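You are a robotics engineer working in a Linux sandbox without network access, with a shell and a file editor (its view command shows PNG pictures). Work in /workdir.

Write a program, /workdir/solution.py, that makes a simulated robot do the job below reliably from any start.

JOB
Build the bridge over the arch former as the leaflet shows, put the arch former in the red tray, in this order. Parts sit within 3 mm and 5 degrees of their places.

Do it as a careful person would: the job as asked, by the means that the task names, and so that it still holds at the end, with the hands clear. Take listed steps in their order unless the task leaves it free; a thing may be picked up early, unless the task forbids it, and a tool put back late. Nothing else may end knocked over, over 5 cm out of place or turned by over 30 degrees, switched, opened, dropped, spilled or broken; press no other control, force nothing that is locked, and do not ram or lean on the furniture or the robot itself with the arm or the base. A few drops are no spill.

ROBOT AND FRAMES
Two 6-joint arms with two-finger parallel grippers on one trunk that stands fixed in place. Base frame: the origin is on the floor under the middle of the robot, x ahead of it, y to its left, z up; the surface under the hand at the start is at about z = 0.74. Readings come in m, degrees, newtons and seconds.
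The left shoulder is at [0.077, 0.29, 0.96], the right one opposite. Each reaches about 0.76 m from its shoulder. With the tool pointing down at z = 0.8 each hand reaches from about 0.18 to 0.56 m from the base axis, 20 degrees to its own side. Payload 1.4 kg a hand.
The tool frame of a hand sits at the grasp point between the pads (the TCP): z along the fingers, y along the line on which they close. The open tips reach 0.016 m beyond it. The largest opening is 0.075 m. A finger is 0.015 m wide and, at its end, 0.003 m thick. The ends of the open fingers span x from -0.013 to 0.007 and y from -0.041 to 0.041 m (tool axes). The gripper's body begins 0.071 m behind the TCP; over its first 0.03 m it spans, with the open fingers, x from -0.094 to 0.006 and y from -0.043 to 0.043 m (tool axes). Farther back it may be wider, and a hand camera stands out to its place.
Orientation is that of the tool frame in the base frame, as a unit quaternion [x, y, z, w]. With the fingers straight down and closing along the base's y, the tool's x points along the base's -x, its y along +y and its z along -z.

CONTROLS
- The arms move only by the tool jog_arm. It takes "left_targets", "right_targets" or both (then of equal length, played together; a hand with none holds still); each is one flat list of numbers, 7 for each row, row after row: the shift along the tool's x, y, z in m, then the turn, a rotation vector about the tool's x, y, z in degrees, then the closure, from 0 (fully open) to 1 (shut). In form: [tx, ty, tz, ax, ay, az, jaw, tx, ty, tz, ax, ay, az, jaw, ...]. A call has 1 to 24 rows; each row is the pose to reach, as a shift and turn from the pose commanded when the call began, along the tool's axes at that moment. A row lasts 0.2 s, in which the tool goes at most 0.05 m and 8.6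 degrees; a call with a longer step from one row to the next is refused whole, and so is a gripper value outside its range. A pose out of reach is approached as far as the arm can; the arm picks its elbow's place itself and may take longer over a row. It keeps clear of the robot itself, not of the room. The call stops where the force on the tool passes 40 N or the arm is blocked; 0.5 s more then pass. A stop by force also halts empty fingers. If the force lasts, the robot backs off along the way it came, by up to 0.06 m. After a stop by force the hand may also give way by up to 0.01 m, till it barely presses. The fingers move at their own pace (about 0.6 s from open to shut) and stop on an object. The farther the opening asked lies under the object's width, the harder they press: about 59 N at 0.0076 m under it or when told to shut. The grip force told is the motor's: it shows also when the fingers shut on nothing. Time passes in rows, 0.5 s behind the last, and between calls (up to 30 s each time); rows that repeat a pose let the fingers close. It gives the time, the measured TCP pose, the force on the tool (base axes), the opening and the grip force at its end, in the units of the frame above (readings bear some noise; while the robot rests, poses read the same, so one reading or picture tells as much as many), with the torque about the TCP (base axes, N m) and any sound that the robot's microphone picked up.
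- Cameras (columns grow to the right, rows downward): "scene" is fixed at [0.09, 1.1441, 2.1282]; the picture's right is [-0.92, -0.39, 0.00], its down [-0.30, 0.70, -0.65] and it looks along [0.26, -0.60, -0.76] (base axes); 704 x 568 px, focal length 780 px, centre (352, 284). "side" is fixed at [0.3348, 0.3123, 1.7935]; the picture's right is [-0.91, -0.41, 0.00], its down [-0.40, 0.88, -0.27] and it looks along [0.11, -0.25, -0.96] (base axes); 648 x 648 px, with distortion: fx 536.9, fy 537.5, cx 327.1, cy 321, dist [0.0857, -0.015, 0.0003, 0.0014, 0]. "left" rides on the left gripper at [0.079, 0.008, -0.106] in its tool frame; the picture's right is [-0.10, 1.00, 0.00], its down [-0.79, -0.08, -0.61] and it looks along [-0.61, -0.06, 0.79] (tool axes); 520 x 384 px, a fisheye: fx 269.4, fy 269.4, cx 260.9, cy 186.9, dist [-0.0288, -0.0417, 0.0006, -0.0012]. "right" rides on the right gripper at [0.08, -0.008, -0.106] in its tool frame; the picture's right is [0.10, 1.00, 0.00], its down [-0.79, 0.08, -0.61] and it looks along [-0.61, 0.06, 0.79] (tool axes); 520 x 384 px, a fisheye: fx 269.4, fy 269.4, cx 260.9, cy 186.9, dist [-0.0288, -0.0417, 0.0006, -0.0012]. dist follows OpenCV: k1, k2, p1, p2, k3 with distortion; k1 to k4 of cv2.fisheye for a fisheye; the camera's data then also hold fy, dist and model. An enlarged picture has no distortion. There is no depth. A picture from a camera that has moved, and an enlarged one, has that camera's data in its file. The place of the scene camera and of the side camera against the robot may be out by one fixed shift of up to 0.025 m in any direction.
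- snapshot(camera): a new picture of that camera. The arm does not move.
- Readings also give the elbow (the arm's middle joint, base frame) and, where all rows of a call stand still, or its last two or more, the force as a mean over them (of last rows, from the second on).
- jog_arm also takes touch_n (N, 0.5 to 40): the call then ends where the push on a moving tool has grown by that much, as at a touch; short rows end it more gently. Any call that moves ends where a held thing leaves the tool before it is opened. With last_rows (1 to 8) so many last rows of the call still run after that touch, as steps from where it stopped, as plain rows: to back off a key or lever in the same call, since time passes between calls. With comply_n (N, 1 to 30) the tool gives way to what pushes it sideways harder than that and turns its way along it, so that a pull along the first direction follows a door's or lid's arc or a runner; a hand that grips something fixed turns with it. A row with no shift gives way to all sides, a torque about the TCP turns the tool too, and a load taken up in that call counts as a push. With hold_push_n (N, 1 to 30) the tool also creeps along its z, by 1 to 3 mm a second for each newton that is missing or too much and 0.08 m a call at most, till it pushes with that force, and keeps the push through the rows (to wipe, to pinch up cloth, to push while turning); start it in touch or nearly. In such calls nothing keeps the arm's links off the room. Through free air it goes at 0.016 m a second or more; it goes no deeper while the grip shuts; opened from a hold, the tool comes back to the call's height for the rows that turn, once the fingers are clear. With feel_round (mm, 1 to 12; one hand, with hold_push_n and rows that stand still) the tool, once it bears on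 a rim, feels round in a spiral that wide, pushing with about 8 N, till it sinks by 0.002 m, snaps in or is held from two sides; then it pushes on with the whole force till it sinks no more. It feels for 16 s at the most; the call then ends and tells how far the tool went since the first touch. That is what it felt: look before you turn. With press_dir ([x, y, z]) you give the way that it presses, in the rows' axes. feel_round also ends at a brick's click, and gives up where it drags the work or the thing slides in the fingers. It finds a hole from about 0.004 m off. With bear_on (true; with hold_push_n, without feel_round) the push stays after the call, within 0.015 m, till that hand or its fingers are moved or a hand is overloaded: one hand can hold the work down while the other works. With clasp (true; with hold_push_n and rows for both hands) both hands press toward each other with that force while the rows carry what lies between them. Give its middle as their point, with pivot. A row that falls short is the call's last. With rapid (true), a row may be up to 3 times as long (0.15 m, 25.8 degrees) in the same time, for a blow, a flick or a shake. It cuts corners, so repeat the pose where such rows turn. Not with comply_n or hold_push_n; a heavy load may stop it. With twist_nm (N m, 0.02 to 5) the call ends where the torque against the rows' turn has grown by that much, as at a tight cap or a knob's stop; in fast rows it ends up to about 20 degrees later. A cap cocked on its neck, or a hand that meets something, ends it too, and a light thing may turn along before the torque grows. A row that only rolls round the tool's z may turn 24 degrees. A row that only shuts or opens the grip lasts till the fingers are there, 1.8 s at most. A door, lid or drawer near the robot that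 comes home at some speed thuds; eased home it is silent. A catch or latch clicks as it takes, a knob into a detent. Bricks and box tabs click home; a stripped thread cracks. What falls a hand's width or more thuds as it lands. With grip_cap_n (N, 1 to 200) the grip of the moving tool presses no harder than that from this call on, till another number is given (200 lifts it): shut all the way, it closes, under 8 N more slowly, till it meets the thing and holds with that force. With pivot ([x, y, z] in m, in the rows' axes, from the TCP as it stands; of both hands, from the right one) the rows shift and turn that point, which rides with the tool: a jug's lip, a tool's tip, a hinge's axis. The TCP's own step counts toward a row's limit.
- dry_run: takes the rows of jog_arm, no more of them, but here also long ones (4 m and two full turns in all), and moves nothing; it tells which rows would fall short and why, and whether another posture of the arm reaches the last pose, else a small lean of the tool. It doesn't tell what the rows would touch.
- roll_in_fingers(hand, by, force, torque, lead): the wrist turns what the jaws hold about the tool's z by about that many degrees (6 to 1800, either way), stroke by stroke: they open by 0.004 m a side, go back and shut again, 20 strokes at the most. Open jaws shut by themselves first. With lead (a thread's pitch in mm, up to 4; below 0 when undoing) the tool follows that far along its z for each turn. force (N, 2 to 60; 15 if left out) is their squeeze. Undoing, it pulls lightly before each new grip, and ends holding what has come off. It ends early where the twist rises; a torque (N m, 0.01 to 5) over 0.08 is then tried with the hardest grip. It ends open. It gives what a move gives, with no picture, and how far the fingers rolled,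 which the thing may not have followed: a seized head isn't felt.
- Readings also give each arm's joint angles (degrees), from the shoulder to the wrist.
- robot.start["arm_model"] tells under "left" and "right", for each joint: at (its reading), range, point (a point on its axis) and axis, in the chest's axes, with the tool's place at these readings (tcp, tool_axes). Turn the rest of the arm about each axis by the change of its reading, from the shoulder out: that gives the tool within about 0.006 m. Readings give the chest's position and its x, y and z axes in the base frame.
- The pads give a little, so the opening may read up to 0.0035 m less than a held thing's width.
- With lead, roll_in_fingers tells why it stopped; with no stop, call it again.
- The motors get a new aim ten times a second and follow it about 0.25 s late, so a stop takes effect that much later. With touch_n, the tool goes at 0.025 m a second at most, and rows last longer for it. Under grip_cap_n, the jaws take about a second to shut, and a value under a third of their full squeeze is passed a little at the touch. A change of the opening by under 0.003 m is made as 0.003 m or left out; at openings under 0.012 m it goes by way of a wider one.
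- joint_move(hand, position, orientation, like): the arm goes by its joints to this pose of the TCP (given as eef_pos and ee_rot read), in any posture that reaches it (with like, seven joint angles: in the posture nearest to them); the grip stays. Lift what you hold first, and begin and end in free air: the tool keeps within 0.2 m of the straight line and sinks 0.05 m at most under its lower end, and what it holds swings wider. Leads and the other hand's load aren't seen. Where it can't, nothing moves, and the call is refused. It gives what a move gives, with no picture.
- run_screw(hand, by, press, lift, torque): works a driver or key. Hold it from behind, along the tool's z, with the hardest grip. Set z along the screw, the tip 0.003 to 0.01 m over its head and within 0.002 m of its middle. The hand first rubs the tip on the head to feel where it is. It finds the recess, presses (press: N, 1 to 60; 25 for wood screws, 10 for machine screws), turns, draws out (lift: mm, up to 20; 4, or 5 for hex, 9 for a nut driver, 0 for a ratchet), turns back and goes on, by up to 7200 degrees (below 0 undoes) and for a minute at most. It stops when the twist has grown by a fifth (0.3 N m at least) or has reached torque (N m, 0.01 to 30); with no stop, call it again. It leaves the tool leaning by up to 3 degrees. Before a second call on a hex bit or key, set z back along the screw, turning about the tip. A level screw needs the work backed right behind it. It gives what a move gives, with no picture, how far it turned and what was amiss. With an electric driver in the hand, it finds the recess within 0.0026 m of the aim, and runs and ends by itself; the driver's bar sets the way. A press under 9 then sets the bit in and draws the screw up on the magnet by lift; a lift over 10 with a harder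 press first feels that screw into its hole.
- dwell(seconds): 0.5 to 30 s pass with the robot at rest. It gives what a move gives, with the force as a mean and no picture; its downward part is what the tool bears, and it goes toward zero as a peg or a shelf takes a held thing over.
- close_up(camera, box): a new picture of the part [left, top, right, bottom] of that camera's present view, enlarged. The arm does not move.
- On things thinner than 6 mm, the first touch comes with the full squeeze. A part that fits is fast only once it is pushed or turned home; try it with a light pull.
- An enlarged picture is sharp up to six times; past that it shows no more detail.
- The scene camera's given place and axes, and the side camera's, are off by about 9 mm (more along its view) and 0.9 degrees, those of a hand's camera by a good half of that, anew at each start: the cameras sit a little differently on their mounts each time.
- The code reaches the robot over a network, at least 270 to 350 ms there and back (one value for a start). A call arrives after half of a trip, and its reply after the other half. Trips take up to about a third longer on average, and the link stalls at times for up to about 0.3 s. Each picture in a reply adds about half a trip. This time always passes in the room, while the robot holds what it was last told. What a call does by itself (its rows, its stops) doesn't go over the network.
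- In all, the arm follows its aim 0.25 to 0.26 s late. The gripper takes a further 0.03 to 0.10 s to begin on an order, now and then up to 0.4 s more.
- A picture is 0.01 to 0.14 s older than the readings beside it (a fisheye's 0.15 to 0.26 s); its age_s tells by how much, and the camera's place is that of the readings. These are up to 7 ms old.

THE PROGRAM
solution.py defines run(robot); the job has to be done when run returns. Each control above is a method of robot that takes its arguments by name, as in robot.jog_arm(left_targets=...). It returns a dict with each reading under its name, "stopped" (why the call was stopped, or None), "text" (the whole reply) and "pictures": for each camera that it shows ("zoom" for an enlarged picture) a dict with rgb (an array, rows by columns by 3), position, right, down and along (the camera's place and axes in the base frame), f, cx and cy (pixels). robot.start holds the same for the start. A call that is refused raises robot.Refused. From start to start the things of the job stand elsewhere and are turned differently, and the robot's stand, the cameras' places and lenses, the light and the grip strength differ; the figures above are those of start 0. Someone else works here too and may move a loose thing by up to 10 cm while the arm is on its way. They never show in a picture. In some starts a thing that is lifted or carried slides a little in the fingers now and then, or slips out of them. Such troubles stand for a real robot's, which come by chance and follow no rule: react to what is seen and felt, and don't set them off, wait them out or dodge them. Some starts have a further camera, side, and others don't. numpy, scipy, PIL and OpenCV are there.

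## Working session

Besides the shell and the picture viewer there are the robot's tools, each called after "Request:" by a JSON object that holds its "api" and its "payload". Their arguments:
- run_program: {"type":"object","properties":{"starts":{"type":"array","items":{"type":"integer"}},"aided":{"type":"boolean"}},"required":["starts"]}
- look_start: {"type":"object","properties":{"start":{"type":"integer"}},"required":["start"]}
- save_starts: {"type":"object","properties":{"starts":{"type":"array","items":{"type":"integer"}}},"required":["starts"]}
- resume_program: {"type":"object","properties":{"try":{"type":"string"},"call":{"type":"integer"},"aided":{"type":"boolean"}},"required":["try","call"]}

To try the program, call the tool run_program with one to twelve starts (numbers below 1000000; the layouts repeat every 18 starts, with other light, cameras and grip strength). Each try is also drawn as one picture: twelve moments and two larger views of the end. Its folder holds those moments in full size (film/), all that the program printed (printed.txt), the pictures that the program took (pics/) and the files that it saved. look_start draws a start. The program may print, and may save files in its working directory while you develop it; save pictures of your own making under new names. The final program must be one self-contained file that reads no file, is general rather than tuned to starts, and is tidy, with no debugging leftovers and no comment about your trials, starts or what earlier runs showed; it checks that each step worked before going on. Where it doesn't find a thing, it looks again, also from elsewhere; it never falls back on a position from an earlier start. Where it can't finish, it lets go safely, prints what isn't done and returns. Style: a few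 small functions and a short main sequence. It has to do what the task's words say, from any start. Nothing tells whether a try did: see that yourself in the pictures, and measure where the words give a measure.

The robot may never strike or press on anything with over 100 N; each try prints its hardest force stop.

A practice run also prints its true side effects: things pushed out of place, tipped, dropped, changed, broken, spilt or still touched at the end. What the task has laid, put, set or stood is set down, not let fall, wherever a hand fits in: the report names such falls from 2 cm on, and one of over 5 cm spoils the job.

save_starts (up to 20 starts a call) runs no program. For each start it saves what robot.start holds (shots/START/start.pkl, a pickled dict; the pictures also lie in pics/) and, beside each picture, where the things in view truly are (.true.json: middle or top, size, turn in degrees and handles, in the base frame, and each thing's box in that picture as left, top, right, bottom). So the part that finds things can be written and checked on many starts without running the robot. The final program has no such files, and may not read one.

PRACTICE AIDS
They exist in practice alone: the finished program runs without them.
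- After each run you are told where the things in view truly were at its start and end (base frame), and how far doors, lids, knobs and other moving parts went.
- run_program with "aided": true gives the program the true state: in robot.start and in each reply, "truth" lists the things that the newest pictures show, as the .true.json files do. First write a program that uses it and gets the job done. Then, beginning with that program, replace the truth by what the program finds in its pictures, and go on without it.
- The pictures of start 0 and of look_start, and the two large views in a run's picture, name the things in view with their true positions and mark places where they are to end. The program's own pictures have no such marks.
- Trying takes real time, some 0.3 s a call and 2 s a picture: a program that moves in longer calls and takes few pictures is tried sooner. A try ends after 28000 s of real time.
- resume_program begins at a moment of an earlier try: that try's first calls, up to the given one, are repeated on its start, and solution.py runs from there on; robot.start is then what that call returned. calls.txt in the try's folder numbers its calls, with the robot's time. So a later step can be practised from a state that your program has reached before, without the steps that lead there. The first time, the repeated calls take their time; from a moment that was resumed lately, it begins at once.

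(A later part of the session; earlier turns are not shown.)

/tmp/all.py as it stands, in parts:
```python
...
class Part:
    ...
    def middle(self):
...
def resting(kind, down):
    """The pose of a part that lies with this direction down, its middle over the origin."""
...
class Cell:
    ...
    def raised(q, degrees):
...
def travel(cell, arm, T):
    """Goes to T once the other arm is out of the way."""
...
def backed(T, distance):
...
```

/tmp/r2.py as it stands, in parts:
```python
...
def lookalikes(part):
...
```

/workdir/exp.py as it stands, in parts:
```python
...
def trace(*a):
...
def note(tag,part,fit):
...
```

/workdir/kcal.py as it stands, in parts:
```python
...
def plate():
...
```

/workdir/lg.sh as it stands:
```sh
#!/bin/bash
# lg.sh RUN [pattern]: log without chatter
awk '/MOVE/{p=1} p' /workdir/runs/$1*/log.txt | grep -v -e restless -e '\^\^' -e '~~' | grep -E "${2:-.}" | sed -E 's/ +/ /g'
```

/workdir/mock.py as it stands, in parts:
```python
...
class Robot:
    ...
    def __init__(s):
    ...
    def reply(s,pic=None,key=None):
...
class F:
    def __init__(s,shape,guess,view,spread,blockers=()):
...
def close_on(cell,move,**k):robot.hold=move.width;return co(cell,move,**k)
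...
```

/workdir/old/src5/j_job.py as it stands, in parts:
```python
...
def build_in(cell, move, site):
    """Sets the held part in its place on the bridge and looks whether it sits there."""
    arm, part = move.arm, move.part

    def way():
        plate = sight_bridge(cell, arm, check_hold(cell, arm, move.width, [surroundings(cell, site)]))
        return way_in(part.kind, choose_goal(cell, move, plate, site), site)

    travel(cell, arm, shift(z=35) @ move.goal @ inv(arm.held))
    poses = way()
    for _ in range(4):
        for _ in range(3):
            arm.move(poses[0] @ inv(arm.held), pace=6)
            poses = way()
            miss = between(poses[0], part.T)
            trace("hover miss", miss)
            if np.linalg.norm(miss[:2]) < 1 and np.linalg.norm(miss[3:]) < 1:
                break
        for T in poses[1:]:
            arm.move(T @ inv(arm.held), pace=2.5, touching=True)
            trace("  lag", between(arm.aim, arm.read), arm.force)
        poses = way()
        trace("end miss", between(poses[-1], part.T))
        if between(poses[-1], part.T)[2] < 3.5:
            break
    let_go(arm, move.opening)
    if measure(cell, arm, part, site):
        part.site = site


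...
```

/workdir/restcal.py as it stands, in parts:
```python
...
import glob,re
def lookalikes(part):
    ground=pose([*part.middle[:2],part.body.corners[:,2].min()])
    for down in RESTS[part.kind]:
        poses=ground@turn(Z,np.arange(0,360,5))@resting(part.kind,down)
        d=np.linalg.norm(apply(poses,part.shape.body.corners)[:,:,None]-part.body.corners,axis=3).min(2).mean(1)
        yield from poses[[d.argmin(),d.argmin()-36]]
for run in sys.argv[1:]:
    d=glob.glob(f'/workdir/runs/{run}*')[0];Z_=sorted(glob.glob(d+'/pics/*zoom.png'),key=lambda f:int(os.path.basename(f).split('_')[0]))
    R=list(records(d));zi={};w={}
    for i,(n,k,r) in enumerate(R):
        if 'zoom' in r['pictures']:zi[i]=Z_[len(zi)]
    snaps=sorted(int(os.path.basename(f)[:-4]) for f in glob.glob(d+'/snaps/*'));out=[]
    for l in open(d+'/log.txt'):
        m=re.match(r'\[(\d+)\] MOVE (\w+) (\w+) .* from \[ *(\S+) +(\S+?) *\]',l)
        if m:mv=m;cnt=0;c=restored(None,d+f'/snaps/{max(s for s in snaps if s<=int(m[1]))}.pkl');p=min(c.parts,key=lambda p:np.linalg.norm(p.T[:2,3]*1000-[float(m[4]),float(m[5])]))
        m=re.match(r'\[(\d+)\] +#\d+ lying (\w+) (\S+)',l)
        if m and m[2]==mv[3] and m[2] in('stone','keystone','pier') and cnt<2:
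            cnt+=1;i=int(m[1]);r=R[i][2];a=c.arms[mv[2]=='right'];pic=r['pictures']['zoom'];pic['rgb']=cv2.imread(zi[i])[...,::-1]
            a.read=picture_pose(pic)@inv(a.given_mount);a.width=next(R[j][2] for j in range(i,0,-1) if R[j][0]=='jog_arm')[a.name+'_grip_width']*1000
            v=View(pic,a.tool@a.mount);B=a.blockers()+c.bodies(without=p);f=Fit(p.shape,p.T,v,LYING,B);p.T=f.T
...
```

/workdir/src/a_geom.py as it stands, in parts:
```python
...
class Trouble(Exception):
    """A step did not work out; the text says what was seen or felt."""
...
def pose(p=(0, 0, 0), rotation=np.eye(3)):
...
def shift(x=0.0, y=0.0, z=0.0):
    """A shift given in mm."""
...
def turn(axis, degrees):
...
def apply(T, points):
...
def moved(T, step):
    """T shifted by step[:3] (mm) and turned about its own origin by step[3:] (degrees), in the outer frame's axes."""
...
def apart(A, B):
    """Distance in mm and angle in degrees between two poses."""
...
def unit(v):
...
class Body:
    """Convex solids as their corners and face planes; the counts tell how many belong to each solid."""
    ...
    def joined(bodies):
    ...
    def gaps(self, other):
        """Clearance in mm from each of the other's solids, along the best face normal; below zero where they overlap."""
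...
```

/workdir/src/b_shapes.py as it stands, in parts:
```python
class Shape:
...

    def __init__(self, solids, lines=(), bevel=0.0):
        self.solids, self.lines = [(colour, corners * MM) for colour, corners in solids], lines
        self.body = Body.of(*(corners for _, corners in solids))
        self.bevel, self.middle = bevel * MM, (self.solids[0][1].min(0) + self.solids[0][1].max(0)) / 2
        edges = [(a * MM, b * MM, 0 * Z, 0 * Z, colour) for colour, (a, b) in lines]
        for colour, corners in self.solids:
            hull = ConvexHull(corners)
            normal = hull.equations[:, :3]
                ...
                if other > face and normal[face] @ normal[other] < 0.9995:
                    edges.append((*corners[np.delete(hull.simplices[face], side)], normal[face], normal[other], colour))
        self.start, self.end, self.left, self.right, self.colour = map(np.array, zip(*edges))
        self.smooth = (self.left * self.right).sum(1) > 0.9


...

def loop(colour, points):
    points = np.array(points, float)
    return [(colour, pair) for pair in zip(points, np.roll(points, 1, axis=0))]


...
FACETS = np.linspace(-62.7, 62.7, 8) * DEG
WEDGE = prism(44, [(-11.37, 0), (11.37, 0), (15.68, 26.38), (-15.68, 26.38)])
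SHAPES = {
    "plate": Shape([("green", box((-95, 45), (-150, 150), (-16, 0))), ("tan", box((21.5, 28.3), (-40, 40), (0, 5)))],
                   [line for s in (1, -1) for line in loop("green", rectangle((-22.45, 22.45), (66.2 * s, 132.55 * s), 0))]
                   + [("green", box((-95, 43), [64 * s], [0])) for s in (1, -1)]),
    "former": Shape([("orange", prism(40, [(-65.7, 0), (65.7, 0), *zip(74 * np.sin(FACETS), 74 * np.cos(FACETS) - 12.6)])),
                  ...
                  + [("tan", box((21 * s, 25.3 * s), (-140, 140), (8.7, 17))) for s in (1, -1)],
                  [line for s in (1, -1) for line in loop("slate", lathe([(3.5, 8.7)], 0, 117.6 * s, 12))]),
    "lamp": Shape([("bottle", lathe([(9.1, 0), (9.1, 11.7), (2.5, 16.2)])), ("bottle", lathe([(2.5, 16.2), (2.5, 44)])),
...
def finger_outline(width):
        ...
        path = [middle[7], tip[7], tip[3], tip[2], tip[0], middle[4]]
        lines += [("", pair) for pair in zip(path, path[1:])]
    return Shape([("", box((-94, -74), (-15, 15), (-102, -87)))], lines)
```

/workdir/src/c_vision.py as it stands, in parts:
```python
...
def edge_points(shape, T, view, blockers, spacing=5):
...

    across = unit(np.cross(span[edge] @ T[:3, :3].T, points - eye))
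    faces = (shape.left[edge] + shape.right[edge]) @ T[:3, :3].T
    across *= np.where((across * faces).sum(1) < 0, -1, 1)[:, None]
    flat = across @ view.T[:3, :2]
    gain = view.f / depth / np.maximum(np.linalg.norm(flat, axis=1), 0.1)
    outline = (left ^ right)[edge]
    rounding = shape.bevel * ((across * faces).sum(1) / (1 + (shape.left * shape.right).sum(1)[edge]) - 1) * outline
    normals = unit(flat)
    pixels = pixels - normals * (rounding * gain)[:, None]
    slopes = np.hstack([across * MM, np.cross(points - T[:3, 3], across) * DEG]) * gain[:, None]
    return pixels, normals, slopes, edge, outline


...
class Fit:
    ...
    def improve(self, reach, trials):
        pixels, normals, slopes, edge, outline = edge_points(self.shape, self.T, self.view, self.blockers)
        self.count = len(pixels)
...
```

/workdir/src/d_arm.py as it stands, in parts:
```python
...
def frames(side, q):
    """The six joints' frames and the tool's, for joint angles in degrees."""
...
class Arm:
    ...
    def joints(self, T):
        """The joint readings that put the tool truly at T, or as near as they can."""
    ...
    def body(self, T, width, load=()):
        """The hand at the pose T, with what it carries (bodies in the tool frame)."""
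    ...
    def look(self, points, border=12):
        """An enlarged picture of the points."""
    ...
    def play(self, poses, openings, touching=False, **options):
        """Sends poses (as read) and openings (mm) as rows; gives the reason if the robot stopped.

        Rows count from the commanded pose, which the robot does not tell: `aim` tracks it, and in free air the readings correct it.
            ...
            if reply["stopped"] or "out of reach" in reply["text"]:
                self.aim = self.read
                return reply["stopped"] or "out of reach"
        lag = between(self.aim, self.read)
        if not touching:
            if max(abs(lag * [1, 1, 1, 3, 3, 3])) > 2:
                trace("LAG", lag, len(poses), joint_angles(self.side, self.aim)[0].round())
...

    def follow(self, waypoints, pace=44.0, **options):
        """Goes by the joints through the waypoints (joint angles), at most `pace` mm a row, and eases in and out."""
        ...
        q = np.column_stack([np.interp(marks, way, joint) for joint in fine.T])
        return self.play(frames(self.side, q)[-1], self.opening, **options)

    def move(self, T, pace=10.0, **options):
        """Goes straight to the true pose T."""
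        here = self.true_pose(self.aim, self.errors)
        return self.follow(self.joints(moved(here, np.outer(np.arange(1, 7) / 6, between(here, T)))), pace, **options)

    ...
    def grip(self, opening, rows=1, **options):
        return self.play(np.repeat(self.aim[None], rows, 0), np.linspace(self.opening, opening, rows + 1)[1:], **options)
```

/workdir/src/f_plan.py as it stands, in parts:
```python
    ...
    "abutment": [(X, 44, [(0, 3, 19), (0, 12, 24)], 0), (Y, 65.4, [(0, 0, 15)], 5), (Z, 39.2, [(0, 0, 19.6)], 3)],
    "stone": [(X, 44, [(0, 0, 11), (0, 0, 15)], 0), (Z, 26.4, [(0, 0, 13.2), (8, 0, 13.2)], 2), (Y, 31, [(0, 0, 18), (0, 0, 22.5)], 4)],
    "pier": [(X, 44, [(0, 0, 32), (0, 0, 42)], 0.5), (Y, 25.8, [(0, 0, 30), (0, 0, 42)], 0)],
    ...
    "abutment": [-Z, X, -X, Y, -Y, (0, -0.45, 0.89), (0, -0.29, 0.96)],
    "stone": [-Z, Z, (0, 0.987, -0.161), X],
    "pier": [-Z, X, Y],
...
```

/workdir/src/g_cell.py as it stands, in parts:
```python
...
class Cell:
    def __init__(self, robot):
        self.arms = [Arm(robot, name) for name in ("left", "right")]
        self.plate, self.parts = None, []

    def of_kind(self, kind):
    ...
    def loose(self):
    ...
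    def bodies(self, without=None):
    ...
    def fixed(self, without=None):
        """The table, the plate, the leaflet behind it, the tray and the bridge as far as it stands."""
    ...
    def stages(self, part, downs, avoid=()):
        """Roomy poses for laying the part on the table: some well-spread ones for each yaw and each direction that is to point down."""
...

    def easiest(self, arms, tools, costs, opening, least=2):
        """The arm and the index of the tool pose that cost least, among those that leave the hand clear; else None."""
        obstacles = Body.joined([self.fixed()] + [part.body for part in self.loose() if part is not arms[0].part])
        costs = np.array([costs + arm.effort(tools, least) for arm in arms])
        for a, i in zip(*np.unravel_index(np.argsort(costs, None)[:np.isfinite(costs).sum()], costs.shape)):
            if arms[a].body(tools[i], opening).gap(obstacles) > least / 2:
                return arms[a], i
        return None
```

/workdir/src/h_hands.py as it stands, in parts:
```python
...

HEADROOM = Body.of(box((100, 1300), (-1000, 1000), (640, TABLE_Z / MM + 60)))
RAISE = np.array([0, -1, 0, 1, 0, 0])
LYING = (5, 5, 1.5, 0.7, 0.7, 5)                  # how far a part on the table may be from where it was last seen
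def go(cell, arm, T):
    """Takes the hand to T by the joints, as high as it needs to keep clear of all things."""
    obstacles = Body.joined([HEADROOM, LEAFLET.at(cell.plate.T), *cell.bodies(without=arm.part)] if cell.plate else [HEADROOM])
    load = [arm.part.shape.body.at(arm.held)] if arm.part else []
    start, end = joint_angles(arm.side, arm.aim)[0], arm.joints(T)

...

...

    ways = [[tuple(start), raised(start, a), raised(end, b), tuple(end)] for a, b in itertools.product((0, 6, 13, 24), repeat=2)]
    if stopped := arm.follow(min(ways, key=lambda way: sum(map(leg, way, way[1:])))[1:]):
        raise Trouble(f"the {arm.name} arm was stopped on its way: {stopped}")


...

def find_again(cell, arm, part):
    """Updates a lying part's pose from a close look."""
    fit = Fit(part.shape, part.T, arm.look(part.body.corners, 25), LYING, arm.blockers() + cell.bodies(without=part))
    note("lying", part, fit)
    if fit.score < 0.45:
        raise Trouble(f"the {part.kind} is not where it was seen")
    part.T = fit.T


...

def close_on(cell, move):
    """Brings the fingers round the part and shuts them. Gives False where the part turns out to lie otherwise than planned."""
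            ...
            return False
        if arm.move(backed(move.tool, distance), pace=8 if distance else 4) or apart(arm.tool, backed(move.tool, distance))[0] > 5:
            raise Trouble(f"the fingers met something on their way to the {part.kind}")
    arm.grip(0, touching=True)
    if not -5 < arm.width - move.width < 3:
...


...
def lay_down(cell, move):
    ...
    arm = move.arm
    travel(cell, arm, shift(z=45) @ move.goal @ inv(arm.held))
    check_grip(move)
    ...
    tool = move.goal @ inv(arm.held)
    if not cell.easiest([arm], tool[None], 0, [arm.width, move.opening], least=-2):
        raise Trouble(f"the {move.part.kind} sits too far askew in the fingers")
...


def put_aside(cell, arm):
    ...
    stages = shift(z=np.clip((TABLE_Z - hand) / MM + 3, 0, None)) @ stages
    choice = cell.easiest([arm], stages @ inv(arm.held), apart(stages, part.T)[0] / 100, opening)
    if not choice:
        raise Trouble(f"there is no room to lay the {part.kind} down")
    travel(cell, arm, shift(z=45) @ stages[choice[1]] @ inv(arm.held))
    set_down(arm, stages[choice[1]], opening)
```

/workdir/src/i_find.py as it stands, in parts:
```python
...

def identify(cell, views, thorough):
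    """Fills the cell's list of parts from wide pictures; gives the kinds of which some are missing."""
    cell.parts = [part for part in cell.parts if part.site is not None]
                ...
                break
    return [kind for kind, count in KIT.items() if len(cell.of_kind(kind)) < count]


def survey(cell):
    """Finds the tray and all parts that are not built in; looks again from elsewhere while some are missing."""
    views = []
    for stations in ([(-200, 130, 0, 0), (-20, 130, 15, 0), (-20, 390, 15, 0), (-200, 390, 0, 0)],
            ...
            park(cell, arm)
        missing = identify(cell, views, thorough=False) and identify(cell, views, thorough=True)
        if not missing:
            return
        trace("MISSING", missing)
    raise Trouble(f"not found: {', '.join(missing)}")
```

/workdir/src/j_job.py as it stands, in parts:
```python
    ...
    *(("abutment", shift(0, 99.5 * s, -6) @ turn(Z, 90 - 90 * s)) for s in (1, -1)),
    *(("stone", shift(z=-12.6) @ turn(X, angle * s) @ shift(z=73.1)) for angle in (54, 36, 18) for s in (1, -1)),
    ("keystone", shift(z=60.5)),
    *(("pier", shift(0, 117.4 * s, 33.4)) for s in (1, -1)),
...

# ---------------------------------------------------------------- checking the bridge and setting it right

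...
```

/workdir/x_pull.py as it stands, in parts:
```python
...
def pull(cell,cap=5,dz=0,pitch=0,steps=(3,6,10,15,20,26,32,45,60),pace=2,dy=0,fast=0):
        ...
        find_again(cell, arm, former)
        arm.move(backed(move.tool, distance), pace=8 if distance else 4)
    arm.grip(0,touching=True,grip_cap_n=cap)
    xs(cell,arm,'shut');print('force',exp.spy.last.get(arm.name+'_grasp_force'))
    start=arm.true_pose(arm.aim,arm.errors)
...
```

```bash
cd /workdir && cat > ed.py <<'E'
import glob
def sub(*pairs):
    for a,b in pairs:
        hits=[(f,open(f).read()) for f in sorted(glob.glob('/workdir/src/*.py'))];hits=[(f,s) for f,s in hits if a in s]
        if len(hits)!=1 or hits[0][1].count(a)!=1:print('FAILED',[(f,s.count(a)) for f,s in hits],repr(a[:90]));continue
        open(hits[0][0],'w').write(hits[0][1].replace(a,b))
E
python3 - <<'E'
from ed import sub
s=open('src/j_job.py').read()
head=s[:s.index("# ---------------------------------------------------------------- checking the bridge")]
head=head.replace("shift(z=73.1)","shift(z=73.2)").replace('("keystone", shift(z=60.5))','("keystone", shift(z=60.6))')
open('src/j_job.py','w').write(head.rstrip()+'\n')
sub(("def __init__(self, solids, lines=(), bevel=0.0):","def __init__(self, solids, lines=()):"),
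 ("self.bevel, self.middle = bevel * MM, (self","self.middle = (self"),
 ("edges = [(a * MM, b * MM, 0 * Z, 0 * Z, colour) for colour, (a, b) in lines]\n        for colour, corners in self.solids:","edges = [(a * MM, b * MM, 0 * Z, 0 * Z) for a, b in lines]\n        for _, corners in self.solids:"),
 ("normal[face], normal[other], colour))","normal[face], normal[other]))"),
 ("self.start, self.end, self.left, self.right, self.colour = map","self.start, self.end, self.left, self.right = map"))
sub(("""def loop(colour, points):
    points = np.array(points, float)
    return [(colour, pair) for pair in zip(points, np.roll(points, 1, axis=0))]""","""def loop(points):
    return list(zip(points, np.roll(points, 1, axis=0)))"""),
 ("[(-11.37, 0), (11.37, 0), (15.68, 26.38), (-15.68, 26.38)]","[(-11.25, 0), (11.25, 0), (15.65, 25.8), (-15.65, 25.8)]"),
 ('loop("green", rectangle','loop(rectangle'),('[("green", box((-95, 43), [64 * s], [0])) for','[box((-95, 43), [64 * s], [0]) for'),
 ('loop("slate", lathe','loop(lathe'),('lines += [("", pair) for pair in zip(path, path[1:])]','lines += zip(path, path[1:])'))
sub(("""    faces = (shape.left[edge] + shape.right[edge]) @ T[:3, :3].T
    across *= np.where((across * faces).sum(1) < 0, -1, 1)[:, None]
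""",""),("""    outline = (left ^ right)[edge]
    rounding = shape.bevel * ((across * faces).sum(1) / (1 + (shape.left * shape.right).sum(1)[edge]) - 1) * outline
    normals = unit(flat)
    pixels = pixels - normals * (rounding * gain)[:, None]
""",""),("return pixels, normals, slopes, edge, outline","return pixels, unit(flat), slopes"),
 ("pixels, normals, slopes, edge, outline = edge_points","pixels, normals, slopes = edge_points"))
sub(('''        """Sends poses (as read) and openings (mm) as rows; gives the reason if the robot stopped.
''','''        """Sends poses (as read) and openings (mm) as rows.
'''),("""                self.aim = self.read
                return reply["stopped"] or "out of reach"
""","""                self.aim = self.read
                if "left the tool" in reply["text"]:
                    self.part = None
                raise Trouble(f"the {self.name} arm did not get there: {reply['stopped'] or 'out of reach'}")
"""),("return self.play(frames(self.side, q)[-1], self.opening, **options)","self.play(frames(self.side, q)[-1], self.opening, **options)"),
 ("return self.follow(self.joints(moved(here","self.follow(self.joints(moved(here"),("return self.play(np.repeat(self.aim","self.play(np.repeat(self.aim"))
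sub(("(Z, 26.4, [(0, 0, 13.2), (8, 0, 13.2)], 2), (Y, 31, [(0, 0, 18), (0, 0, 22.5)], 4)","(Z, 26, [(0, 0, 13), (8, 0, 13)], 2), (Y, 31, [(0, 0, 18), (0, 0, 22)], 4)"),
 ("(0, 0.987, -0.161)","(0, 0.986, -0.168)"))
sub(("""        self.arms = [Arm(robot, name) for name in ("left", "right")]
""","""        self.robot, self.arms = robot, [Arm(robot, name) for name in ("left", "right")]
"""),('''    def easiest(self, arms, tools, costs, opening, least=2):
        """The arm and the index of the tool pose that cost least, among those that leave the hand clear; else None."""
        obstacles = Body.joined([self.fixed()] + [part.body for part in self.loose() if part is not arms[0].part])
''','''    def easiest(self, arms, tools, costs, opening, part, least=2, bulk=0):
        """The arm and the index of the tool pose that cost least, among those that leave the hand clear of all but the part.

        The hand behind the fingers needs `bulk` mm more. Gives None where there is no such pose.
        """
        obstacles = Body.joined([self.fixed(without=part)] + [other.body for other in self.loose() if other is not part])
'''),("""            if arms[a].body(tools[i], opening).gap(obstacles) > least / 2:
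""","""            gaps = obstacles.gaps(arms[a].body(tools[i], opening))
            if min(gaps.min(), gaps[6 * np.size(opening):].min() - bulk) > least / 2:
"""))
sub(("HEADROOM = Body.of(box((100, 1300), (-1000, 1000), (640, TABLE_Z / MM + 60)))\n",""),
('''    """Takes the hand to T by the joints, as high as it needs to keep clear of all things."""
    obstacles = Body.joined([HEADROOM, LEAFLET.at(cell.plate.T), *cell.bodies(without=arm.part)] if cell.plate else [HEADROOM])
''','''    """Takes the hand to T by the joints, as high as it needs to keep clear of all things; a load stays low, lest it fall far."""
    floor = TABLE.at(shift(z=6 if arm.part else 60))
    obstacles = Body.joined([floor, LEAFLET.at(cell.plate.T), *cell.bodies(without=arm.part)] if cell.plate else [floor])
'''),('''    ways = [[tuple(start), raised(start, a), raised(end, b), tuple(end)] for a, b in itertools.product((0, 6, 13, 24), repeat=2)]
    if stopped := arm.follow(min(ways, key=lambda way: sum(map(leg, way, way[1:])))[1:]):
        raise Trouble(f"the {arm.name} arm was stopped on its way: {stopped}")
''','''    ways = [[tuple(start), raised(start, a), raised(end, b), tuple(end)] for a, b in itertools.product((0, 3, 7, 13, 24), repeat=2)]
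    arm.follow(min(ways, key=lambda way: sum(map(leg, way, way[1:])))[1:])
'''),('''def find_again(cell, arm, part):
    """Updates a lying part's pose from a close look."""
    fit = Fit(part.shape, part.T, arm.look(part.body.corners, 25), LYING, arm.blockers() + cell.bodies(without=part))
    note("lying", part, fit)
    if fit.score < 0.45:
''','''def lookalikes(part):
    """For each way that a part can lie, the poses that are most like its present one."""
    ground = pose([*part.middle[:2], part.body.corners[:, 2].min()])
    for down in RESTS[part.kind]:
        poses = ground @ turn(Z, np.arange(0, 360, 5)) @ resting(part.kind, down)
        distances = np.linalg.norm(apply(poses, part.shape.body.corners)[:, :, None] - part.body.corners, axis=3)
        yield from poses[distances.min(2).mean(1).argmin() - np.array([0, 36])]


def find_again(cell, arm, part):
    """Updates a lying part's pose from a close look, which also shows whether it lies on another face than was thought."""
    view, blockers = arm.look(part.body.corners, 25), arm.blockers() + cell.bodies(without=part)
    fit = Fit(part.shape, part.T, view, LYING, blockers)
    if fit.score < 0.7 and part in cell.loose():
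        other = max((Fit(part.shape, T, view, LYING, blockers) for T in lookalikes(part)), key=lambda other: other.score)
        fit = other if other.score > max(fit.score + 0.1, 0.58) else fit
    note("lying", part, fit)
    if fit.score < (0.33 if part.kind == "tray" else 0.45):
'''),("def close_on(cell, move):","def close_on(cell, move, force=200):"),
('''        if arm.move(backed(move.tool, distance), pace=8 if distance else 4) or apart(arm.tool, backed(move.tool, distance))[0] > 5:
''','''        arm.move(backed(move.tool, distance), pace=8 if distance else 4)
        if apart(arm.tool, backed(move.tool, distance))[0] > 5:
'''),("arm.grip(0, touching=True)","arm.grip(0, touching=True, grip_cap_n=force)"),
("    travel(cell, arm, shift(z=45) @ move.goal @ inv(arm.held))","    travel(cell, arm, shift(z=35) @ move.goal @ inv(arm.held))"),
("[arm.width, move.opening], least=-2)","[arm.width, move.opening], move.part, least=-2)"),
("apart(stages, part.T)[0] / 100, opening)","apart(stages, part.T)[0] / 100, opening, part)"),
("shift(z=45) @ stages[choice[1]]","shift(z=35) @ stages[choice[1]]"))
sub(("; gives the kinds of which some are missing.","."),
("    return [kind for kind, count in KIT.items() if len(cell.of_kind(kind)) < count]\n\n\ndef survey","\n\ndef survey"),
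('''def identify(cell, views, thorough):''','''def missing(cell):
    return [kind for kind, count in KIT.items() if len(cell.of_kind(kind)) < count]


def identify(cell, views, thorough):'''),
('''        missing = identify(cell, views, thorough=False) and identify(cell, views, thorough=True)
        if not missing:
            return
        trace("MISSING", missing)
    raise Trouble(f"not found: {', '.join(missing)}")''','''        for thorough in (False, True):
            identify(cell, views, thorough)
            if not missing(cell):
                return
        trace("MISSING", missing(cell))
    raise Trouble(f"not found: {', '.join(missing(cell))}")'''))
E
export OMP_NUM_THREADS=1 OPENBLAS_NUM_THREADS=1; time python3 mock.py 1 | cut -c1-150 | grep -v goal
```

```text
[4] STEP 1
[4] MOVE left former w40 twist 0 from [541.8  120.35] to [536.84  24.2  756.  ] last=True tilt 0 lean d18 real 1 cpu 1 sim 0
[22] MOVE right abutment w44 twist 0 from [ 353.85 -244.3 ] to [396.84 128.2  740.  ] last=False tilt 0 lean d24 real 2 cpu 3 sim 24
[35] MOVE left abutment w44 twist 0 from [396.84 128.2 ] to [536.81 123.7  751.15] last=True tilt 3 lean d3 real 5 cpu 5 sim 49
[57] MOVE right abutment w44 twist 0 from [ 308.73 -335.97] to [536.81 -75.3  751.15] last=True tilt 3 lean u12 real 7 cpu 7 sim 82
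[79] MOVE right stone w44 twist 0 from [393.53 -52.23] to [536.84 -35.02 786.43] last=True tilt 0 lean u30 real 9 cpu 9 sim 115
[98] MOVE left stone w44 twist 0 from [339.78 364.88] to [536.84  83.42 786.43] last=True tilt 0 lean u36 real 11 cpu 11 sim 143
[116] MOVE right stone w44 twist 0 from [395.09  52.43] to [536.84 -18.83 802.62] last=True tilt 0 lean d42 real 13 cpu 13 sim 169
[134] MOVE left stone w44 twist 0 from [386.02 301.93] to [536.84  67.22 802.62] last=True tilt 0 lean d12 real 15 cpu 15 sim 196
[152] MOVE left stone w44 twist 0 from [347.33 215.02] to [536.84   1.58 813.02] last=True tilt 0 lean d30 real 17 cpu 17 sim 223
[171] MOVE left stone w44 twist 0 from [610.77 193.2 ] to [536.84  46.82 813.02] last=True tilt 0 lean d0 real 19 cpu 19 sim 249
[188] MOVE left keystone w44 twist 0 from [539.94 393.81] to [536.84  24.2  816.6 ] last=True tilt 0 lean d24 real 20 cpu 21 sim 272
[211] STEP 2
[211] MOVE left pier w26 twist 0 from [ 402.82 -169.27] to [536.84 141.6  789.4 ] last=True tilt 0 lean d18 real 24 cpu 24 sim 307
[230] MOVE right pier w26 twist 0 from [ 466.35 -152.2 ] to [536.84 -93.2  789.4 ] last=True tilt 0 lean d18 real 26 cpu 26 sim 335
[249] MOVE left deck w50 twist 0 from [322.26   7.14] to [536.84  24.2  844.8 ] last=True tilt 0 lean u6 real 28 cpu 28 sim 363
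[268] MOVE right lamp w14 twist 0 from [ 423.89 -290.4 ] to [536.84  24.2  853.5 ] last=True tilt 0 lean u42 real 31 cpu 31 sim 395
[294] STEP 3
[294] MOVE left former w22 twist 0 from [536.84  24.2 ] to [468.84  24.2  756.  ] last=True tilt 0 lean d36 [-71.02   0.    22.77] real 35 cpu 35 sim 
[328] STEP 4
[333] STEP 5
[333] MOVE right former w22 twist 0 from [468.85  24.19] to [ 563.09 -323.76  743.25] last=True tilt 0 lean d24 real 39 cpu 39 sim 486
The bridge stands and the former lies in the tray.
calls 354 pics 116 rows 2569 cpu 40.391765164 True
real	0m40.540s
user	0m40.122s
sys	0m0.317s
```

```bash
cd /workdir && cp main_run.py solution.py && echo '{"109":{"snap":"025_start109/snaps/466.pkl","step":3}}' > resume.json
```

```text
(no output)
```

Request:
{"api": "resume_program", "payload": {"try": "025_start109", "call": 466, "aided": true}}

```text
start 109: the program ran to its end; ended at 1178 s after 63 calls; force stops 0; side effects: none; picture: runs/029_start109/film.png
truly, at the start (base frame, m): abutment block middle [0.347, -0.221, 0.764], turned -14.0 degrees; abutment block middle [0.307, -0.306, 0.764], turned 24.0 degrees; arch stone middle [0.387, -0.024, 0.753], turned -62.0 degrees; arch stone middle [0.388, 0.077, 0.753], turned 10.0 degrees; arch stone middle [0.334, 0.392, 0.753], turned -173.0 degrees; arch stone middle [0.379, 0.325, 0.753], turned 21.0 degrees; arch stone middle [0.608, 0.218, 0.753], turned 175.0 degrees; arch stone middle [0.341, 0.238, 0.753], turned -147.0 degrees; keystone middle [0.536, 0.415, 0.753], turned 86.0 degrees; bridge pier middle [0.396, -0.142, 0.772], turned 23.0 degrees; bridge pier middle [0.46, -0.125, 0.772], turned 9.0 degrees; road deck middle [0.316, 0.033, 0.749], turned -91.0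 degrees; model lamp post middle [0.417, -0.263, 0.77], turned 70.0 degrees; arch former middle [0.533, 0.114, 0.786], turned -10.0 degrees; red tray top [0.54, -0.285, 0.744], turned -90.0 degrees; red tray middle [0.54, -0.285, 0.752], turned -90.0 degrees
truly, at the end (base frame, m): abutment block middle [0.53, -0.05, 0.774], turned -90.0 degrees; abutment block middle [0.53, 0.15, 0.774], turned 90.0 degrees; arch stone middle [0.529, -0.021, 0.795], turned 90.0 degrees; arch stone middle [0.53, -0.001, 0.814], turned 90.0 degrees; arch stone middle [0.53, 0.121, 0.795], turned -90.0 degrees; arch stone middle [0.529, 0.101, 0.813], turned -90.0 degrees; arch stone middle [0.529, 0.077, 0.825], turned -90.0 degrees; arch stone middle [0.53, 0.023, 0.825], turned -90.0 degrees; keystone middle [0.527, 0.05, 0.829], turned -90.0 degrees; bridge pier middle [0.53, 0.168, 0.822], turned 90.0 degrees; bridge pier middle [0.53, -0.067, 0.822], turned -90.0 degrees; road deck middle [0.531, 0.051, 0.854], turned 90.0 degrees; model lamp post middle [0.531, 0.051, 0.884], turned 107.0 degrees; arch former middle [0.526, -0.28, 0.774], turned -120.0 degrees; red tray top [0.54, -0.285, 0.744], turned -90.0 degrees; red tray middle [0.54, -0.285, 0.752], turned -90.0 degrees
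The bridge stands and the former lies in the tray.
```

```bash
cd /workdir; ./lg.sh 029 | sed -E 's/ y-?(89|90|91) t[0-9]+\)/)/g; s/ (a1|a2|p10|p11|d12|l13)\([^)]*\)//g' | grep -v -E "bridge plate|held former|built" | cut -c1-190
```

```text
[466] MOVE left former w22 twist 0 from [535.74 24.64] to [468.84 24.2 756. ] last=True tilt 0 lean d36 [-83.02 0. 22.77] real 0 cpu 1 sim 0
[469] #1 lying former 0.72 214 [ 0.48 -0.84 -0.77 0.07 -0.34 -0.24]
[471] #2 lying former 0.63 239 [ 0.17 0.11 0.46 -0.12 0.3 0.15]
[474] DRAW [ 1.44 0.49 -0.02 -0.09 -1.15 0.19] [ 0.72 -0.62 0.13]
[474] TRUTH f0(-1,0.0,-0.3) s3(-1,-0.1,0.8) s4(0,1.1,0.8) s5(0,-0.2,-0.3) s6(-1,0.2,0.7) s7(1,0.7,-0.6) s8(0,0.3,-0.6) k9(-1,0.0,0.2)
[476] DRAW [ 1.15 0.35 0.47 -0.08 -1.55 -0.11] [ 2.22 -1.19 0.16]
[476] TRUTH f0(-1,0.0,-0.3) s3(-1,-0.1,0.8) s4(0,1.1,0.8) s5(0,-0.2,-0.3) s6(-1,0.2,0.7) s7(1,0.7,-0.6) s8(0,0.3,-0.6) k9(-1,0.0,0.2)
[478] DRAW [-3.38 1.72 0.26 -0.19 -0.98 -0.38] [ 1.99 -0.78 0.4 ]
[478] TRUTH f0(-5,2.0,-0.3) s3(-1,-0.1,0.8) s4(0,1.1,0.8) s5(0,0.8,-0.3) s6(-1,0.2,0.7) s7(1,0.7,-0.6) s8(-1,0.3,0.4) k9(-2,0.0,0.2)
[480] DRAW [-5.94 0.92 0.02 -0.1 -0.29 0.05] [ 2.37 -0.5 0.2 ]
[480] TRUTH f0(-8,1.0,-0.3) s3(-1,-0.1,0.8) s4(0,1.1,0.8) s5(0,-0.2,-0.3) s6(-1,0.2,0.7) s7(1,0.7,-0.6) s8(-1,0.3,0.4) k9(-2,0.0,0.2)
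[482] DRAW [-7.66 0.95 0.12 -0.08 -1.21 0.23] [ 2.89 -0.33 0.4 ]
[482] TRUTH f0(-10,0.0,-0.3) s3(-1,-0.1,0.8) s4(0,1.1,0.8) s5(0,-0.2,-0.3) s6(-1,0.2,0.7) s7(1,0.7,-0.6) s8(-1,0.3,0.4) k9(-2,0.0,0.2)
[484] DRAW [-12. 1.17 -0.01 -0. -1. 0.33] [2.67 0.07 0.06]
[484] TRUTH f0(-15,1.0,-0.3) s3(-1,-0.1,0.8) s4(0,1.1,0.8) s5(0,-0.2,-0.3) s6(-1,0.2,0.7) s7(1,0.7,-0.6) s8(-1,0.3,0.4) k9(-2,0.0,0.2)
[486] DRAW [-14.04 0.72 0.11 0.13 -1.11 0.4 ] [ 4.38 -0.04 0.25]
[486] TRUTH f0(-17,0.0,-0.3) s3(-1,-0.1,0.8) s4(0,1.1,0.8) s5(0,-0.2,-0.3) s6(-1,0.2,0.7) s7(1,0.7,-0.6) s8(-1,0.3,-0.6) k9(-2,0.0,0.2)
[488] DRAW [-21.42 0.1 -0.09 -0.07 -0.93 0.5 ] [ 3.02 -0.65 0.53]
[488] TRUTH f0(-24,-1.0,-0.3) s3(-1,-0.1,0.8) s4(0,1.1,0.8) s5(0,-0.2,-0.3) s6(-1,0.2,0.7) s7(1,0.7,0.4) s8(-1,0.3,-0.6) k9(-2,0.0,0.2)
[490] DRAW [-24.55 0.45 -0.31 -0.12 -0.94 0.38] [ 3.42 -0.27 0.44]
[490] TRUTH f0(-27,0.0,-0.3) s3(-1,-0.1,0.8) s4(0,1.1,0.8) s5(0,-0.2,-0.3) s6(-1,0.2,0.7) s7(1,0.7,-0.6) s8(-1,0.3,-0.6) k9(-2,0.0,0.2)
[492] DRAW [-29.38 0.04 -0.25 -0.23 -1.1 -0.15] [ 3.49 -0.25 0.15]
[492] TRUTH s3(-1,-0.1,0.8) s4(0,1.1,0.8) s5(0,-0.2,-0.3) s6(-1,0.2,-0.3) s7(1,-0.3,-0.6) s8(-1,0.3,-0.6) k9(-2,0.0,0.2)
[494] DRAW [-36.88 0.4 -0.04 -0.05 -1.14 0.04] [ 2.53 -0.1 0.8 ]
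[494] TRUTH s3(-1,-0.1,0.8) s4(0,1.1,0.8) s5(0,-0.2,-0.3) s6(-1,0.2,-0.3) s7(0,-0.3,-0.6) s8(-1,0.3,-0.6) k9(-3,0.0,0.2)
[496] DRAW [-44.32 -0.84 -0.13 0.23 -1.29 -0.14] [ 1.85 -1.04 0.34]
[496] TRUTH s3(-1,-1.1,0.8) s4(0,1.1,0.8) s5(0,-0.2,0.7) s6(-1,0.2,-0.3) s7(0,-0.3,-0.6) s8(-1,0.3,-0.6) k9(-3,0.0,-0.8)
[499] LAG [ 0.27 -0.01 -2.24 0. 0.05 0.12] 14 [ 48. 20. 121. 7. 117. 43.]
[500] #27 lying former 0.72 281 [ 0.63 1.22 -0.31 -0.13 0.09 0.01]
[500] STEP 4
[502] SITS deck12 [ 0.83 -0.11 0.01 0.18 -0.09 0.1 ] 0.78 566 True
[502] SITS pier10 [ 0.12 -0.07 -0.17 -0.01 -0.01 -0. ] 0.75 52 True
[502] SITS lamp13 [ 1.05 0.03 -0.55 -0. 0.06 0. ] 0.6 72 True
[502] TRUTH s3(-1,-1.1,0.8) s4(0,1.1,0.8) s5(0,-0.2,0.7) s6(-1,0.2,-0.3) s7(0,-0.3,-0.6) s8(-1,0.3,-0.6) k9(-3,0.0,-0.8)
[504] LAG [-1.14 2.04 -1.11 -0.02 0.16 0.29] 19 [ 41. 41. 61. 54. 108. 25.]
[506] SITS deck12 [ 0.31 0.36 -0.08 0.05 -0.19 0.04] 0.87 578 True
[506] SITS pier11 [-0.02 0.28 -0.22 0.03 -0.03 -0.05] 0.76 57 True
[506] SITS ston3 [-0.01 0.01 -0.07 -0. 0.02 0.02] 0.58 42 True
[506] TRUTH s3(-1,-1.1,0.8) s4(0,1.1,0.8) s5(0,-0.2,0.7) s6(-1,0.2,-0.3) s7(0,-0.3,-0.6) s8(-1,0.3,-0.6) k9(-3,0.0,-0.8)
[506] STEP 5
[506] MOVE right former w22 twist 0 from [468.8 25.09] to [ 562.49 -323.63 743.21] last=True tilt 0 lean d24 real 176 cpu 11 sim 1129
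[508] #46 lying former 0.75 303 [-3.61 0.26 -0.42 0.12 0.36 -0.01]
[510] #47 lying former 0.70 323 [ 0.48 -0.58 0.16 0.13 0.1 -0.18]
[513] LAG [-2.83 -1.43 -4.69 -0.37 0.59 0.16] 11 [ 47. 47. 77. 39. 107. 48.]
[516] #49 lying tray 0.41 491 [-1.84 1.77 -0.57 0.13 0.09 0.36]
[522] #50 lying tray 0.41 560 [-1.3 1.03 1.2 -0.19 -0.04 0.04]
[523] #51 lying former 0.65 303 [-0.44 -3.49 -1.33 -0.19 -0.39 -0.2 ]
[524] LAG [ 4.69 4.6 -0.18 1.25 -1.01 -0.08] 11 [-47. 19. 69. 87. 91. -6.]
[525] LAG [ 3.34 3.2 0.61 0.82 -0.68 -0.04] 1 [-47. 19. 69. 86. 91. -6.]
[528] END [] real 240 cpu 13
[529] TRUTH s3(-1,-1.1,0.8) s4(0,1.1,0.8) s5(0,-0.2,0.7) s6(-1,0.2,-0.3) s7(0,-0.3,-0.6) s8(-1,0.3,-0.6) k9(-3,0.0,-0.8)
```

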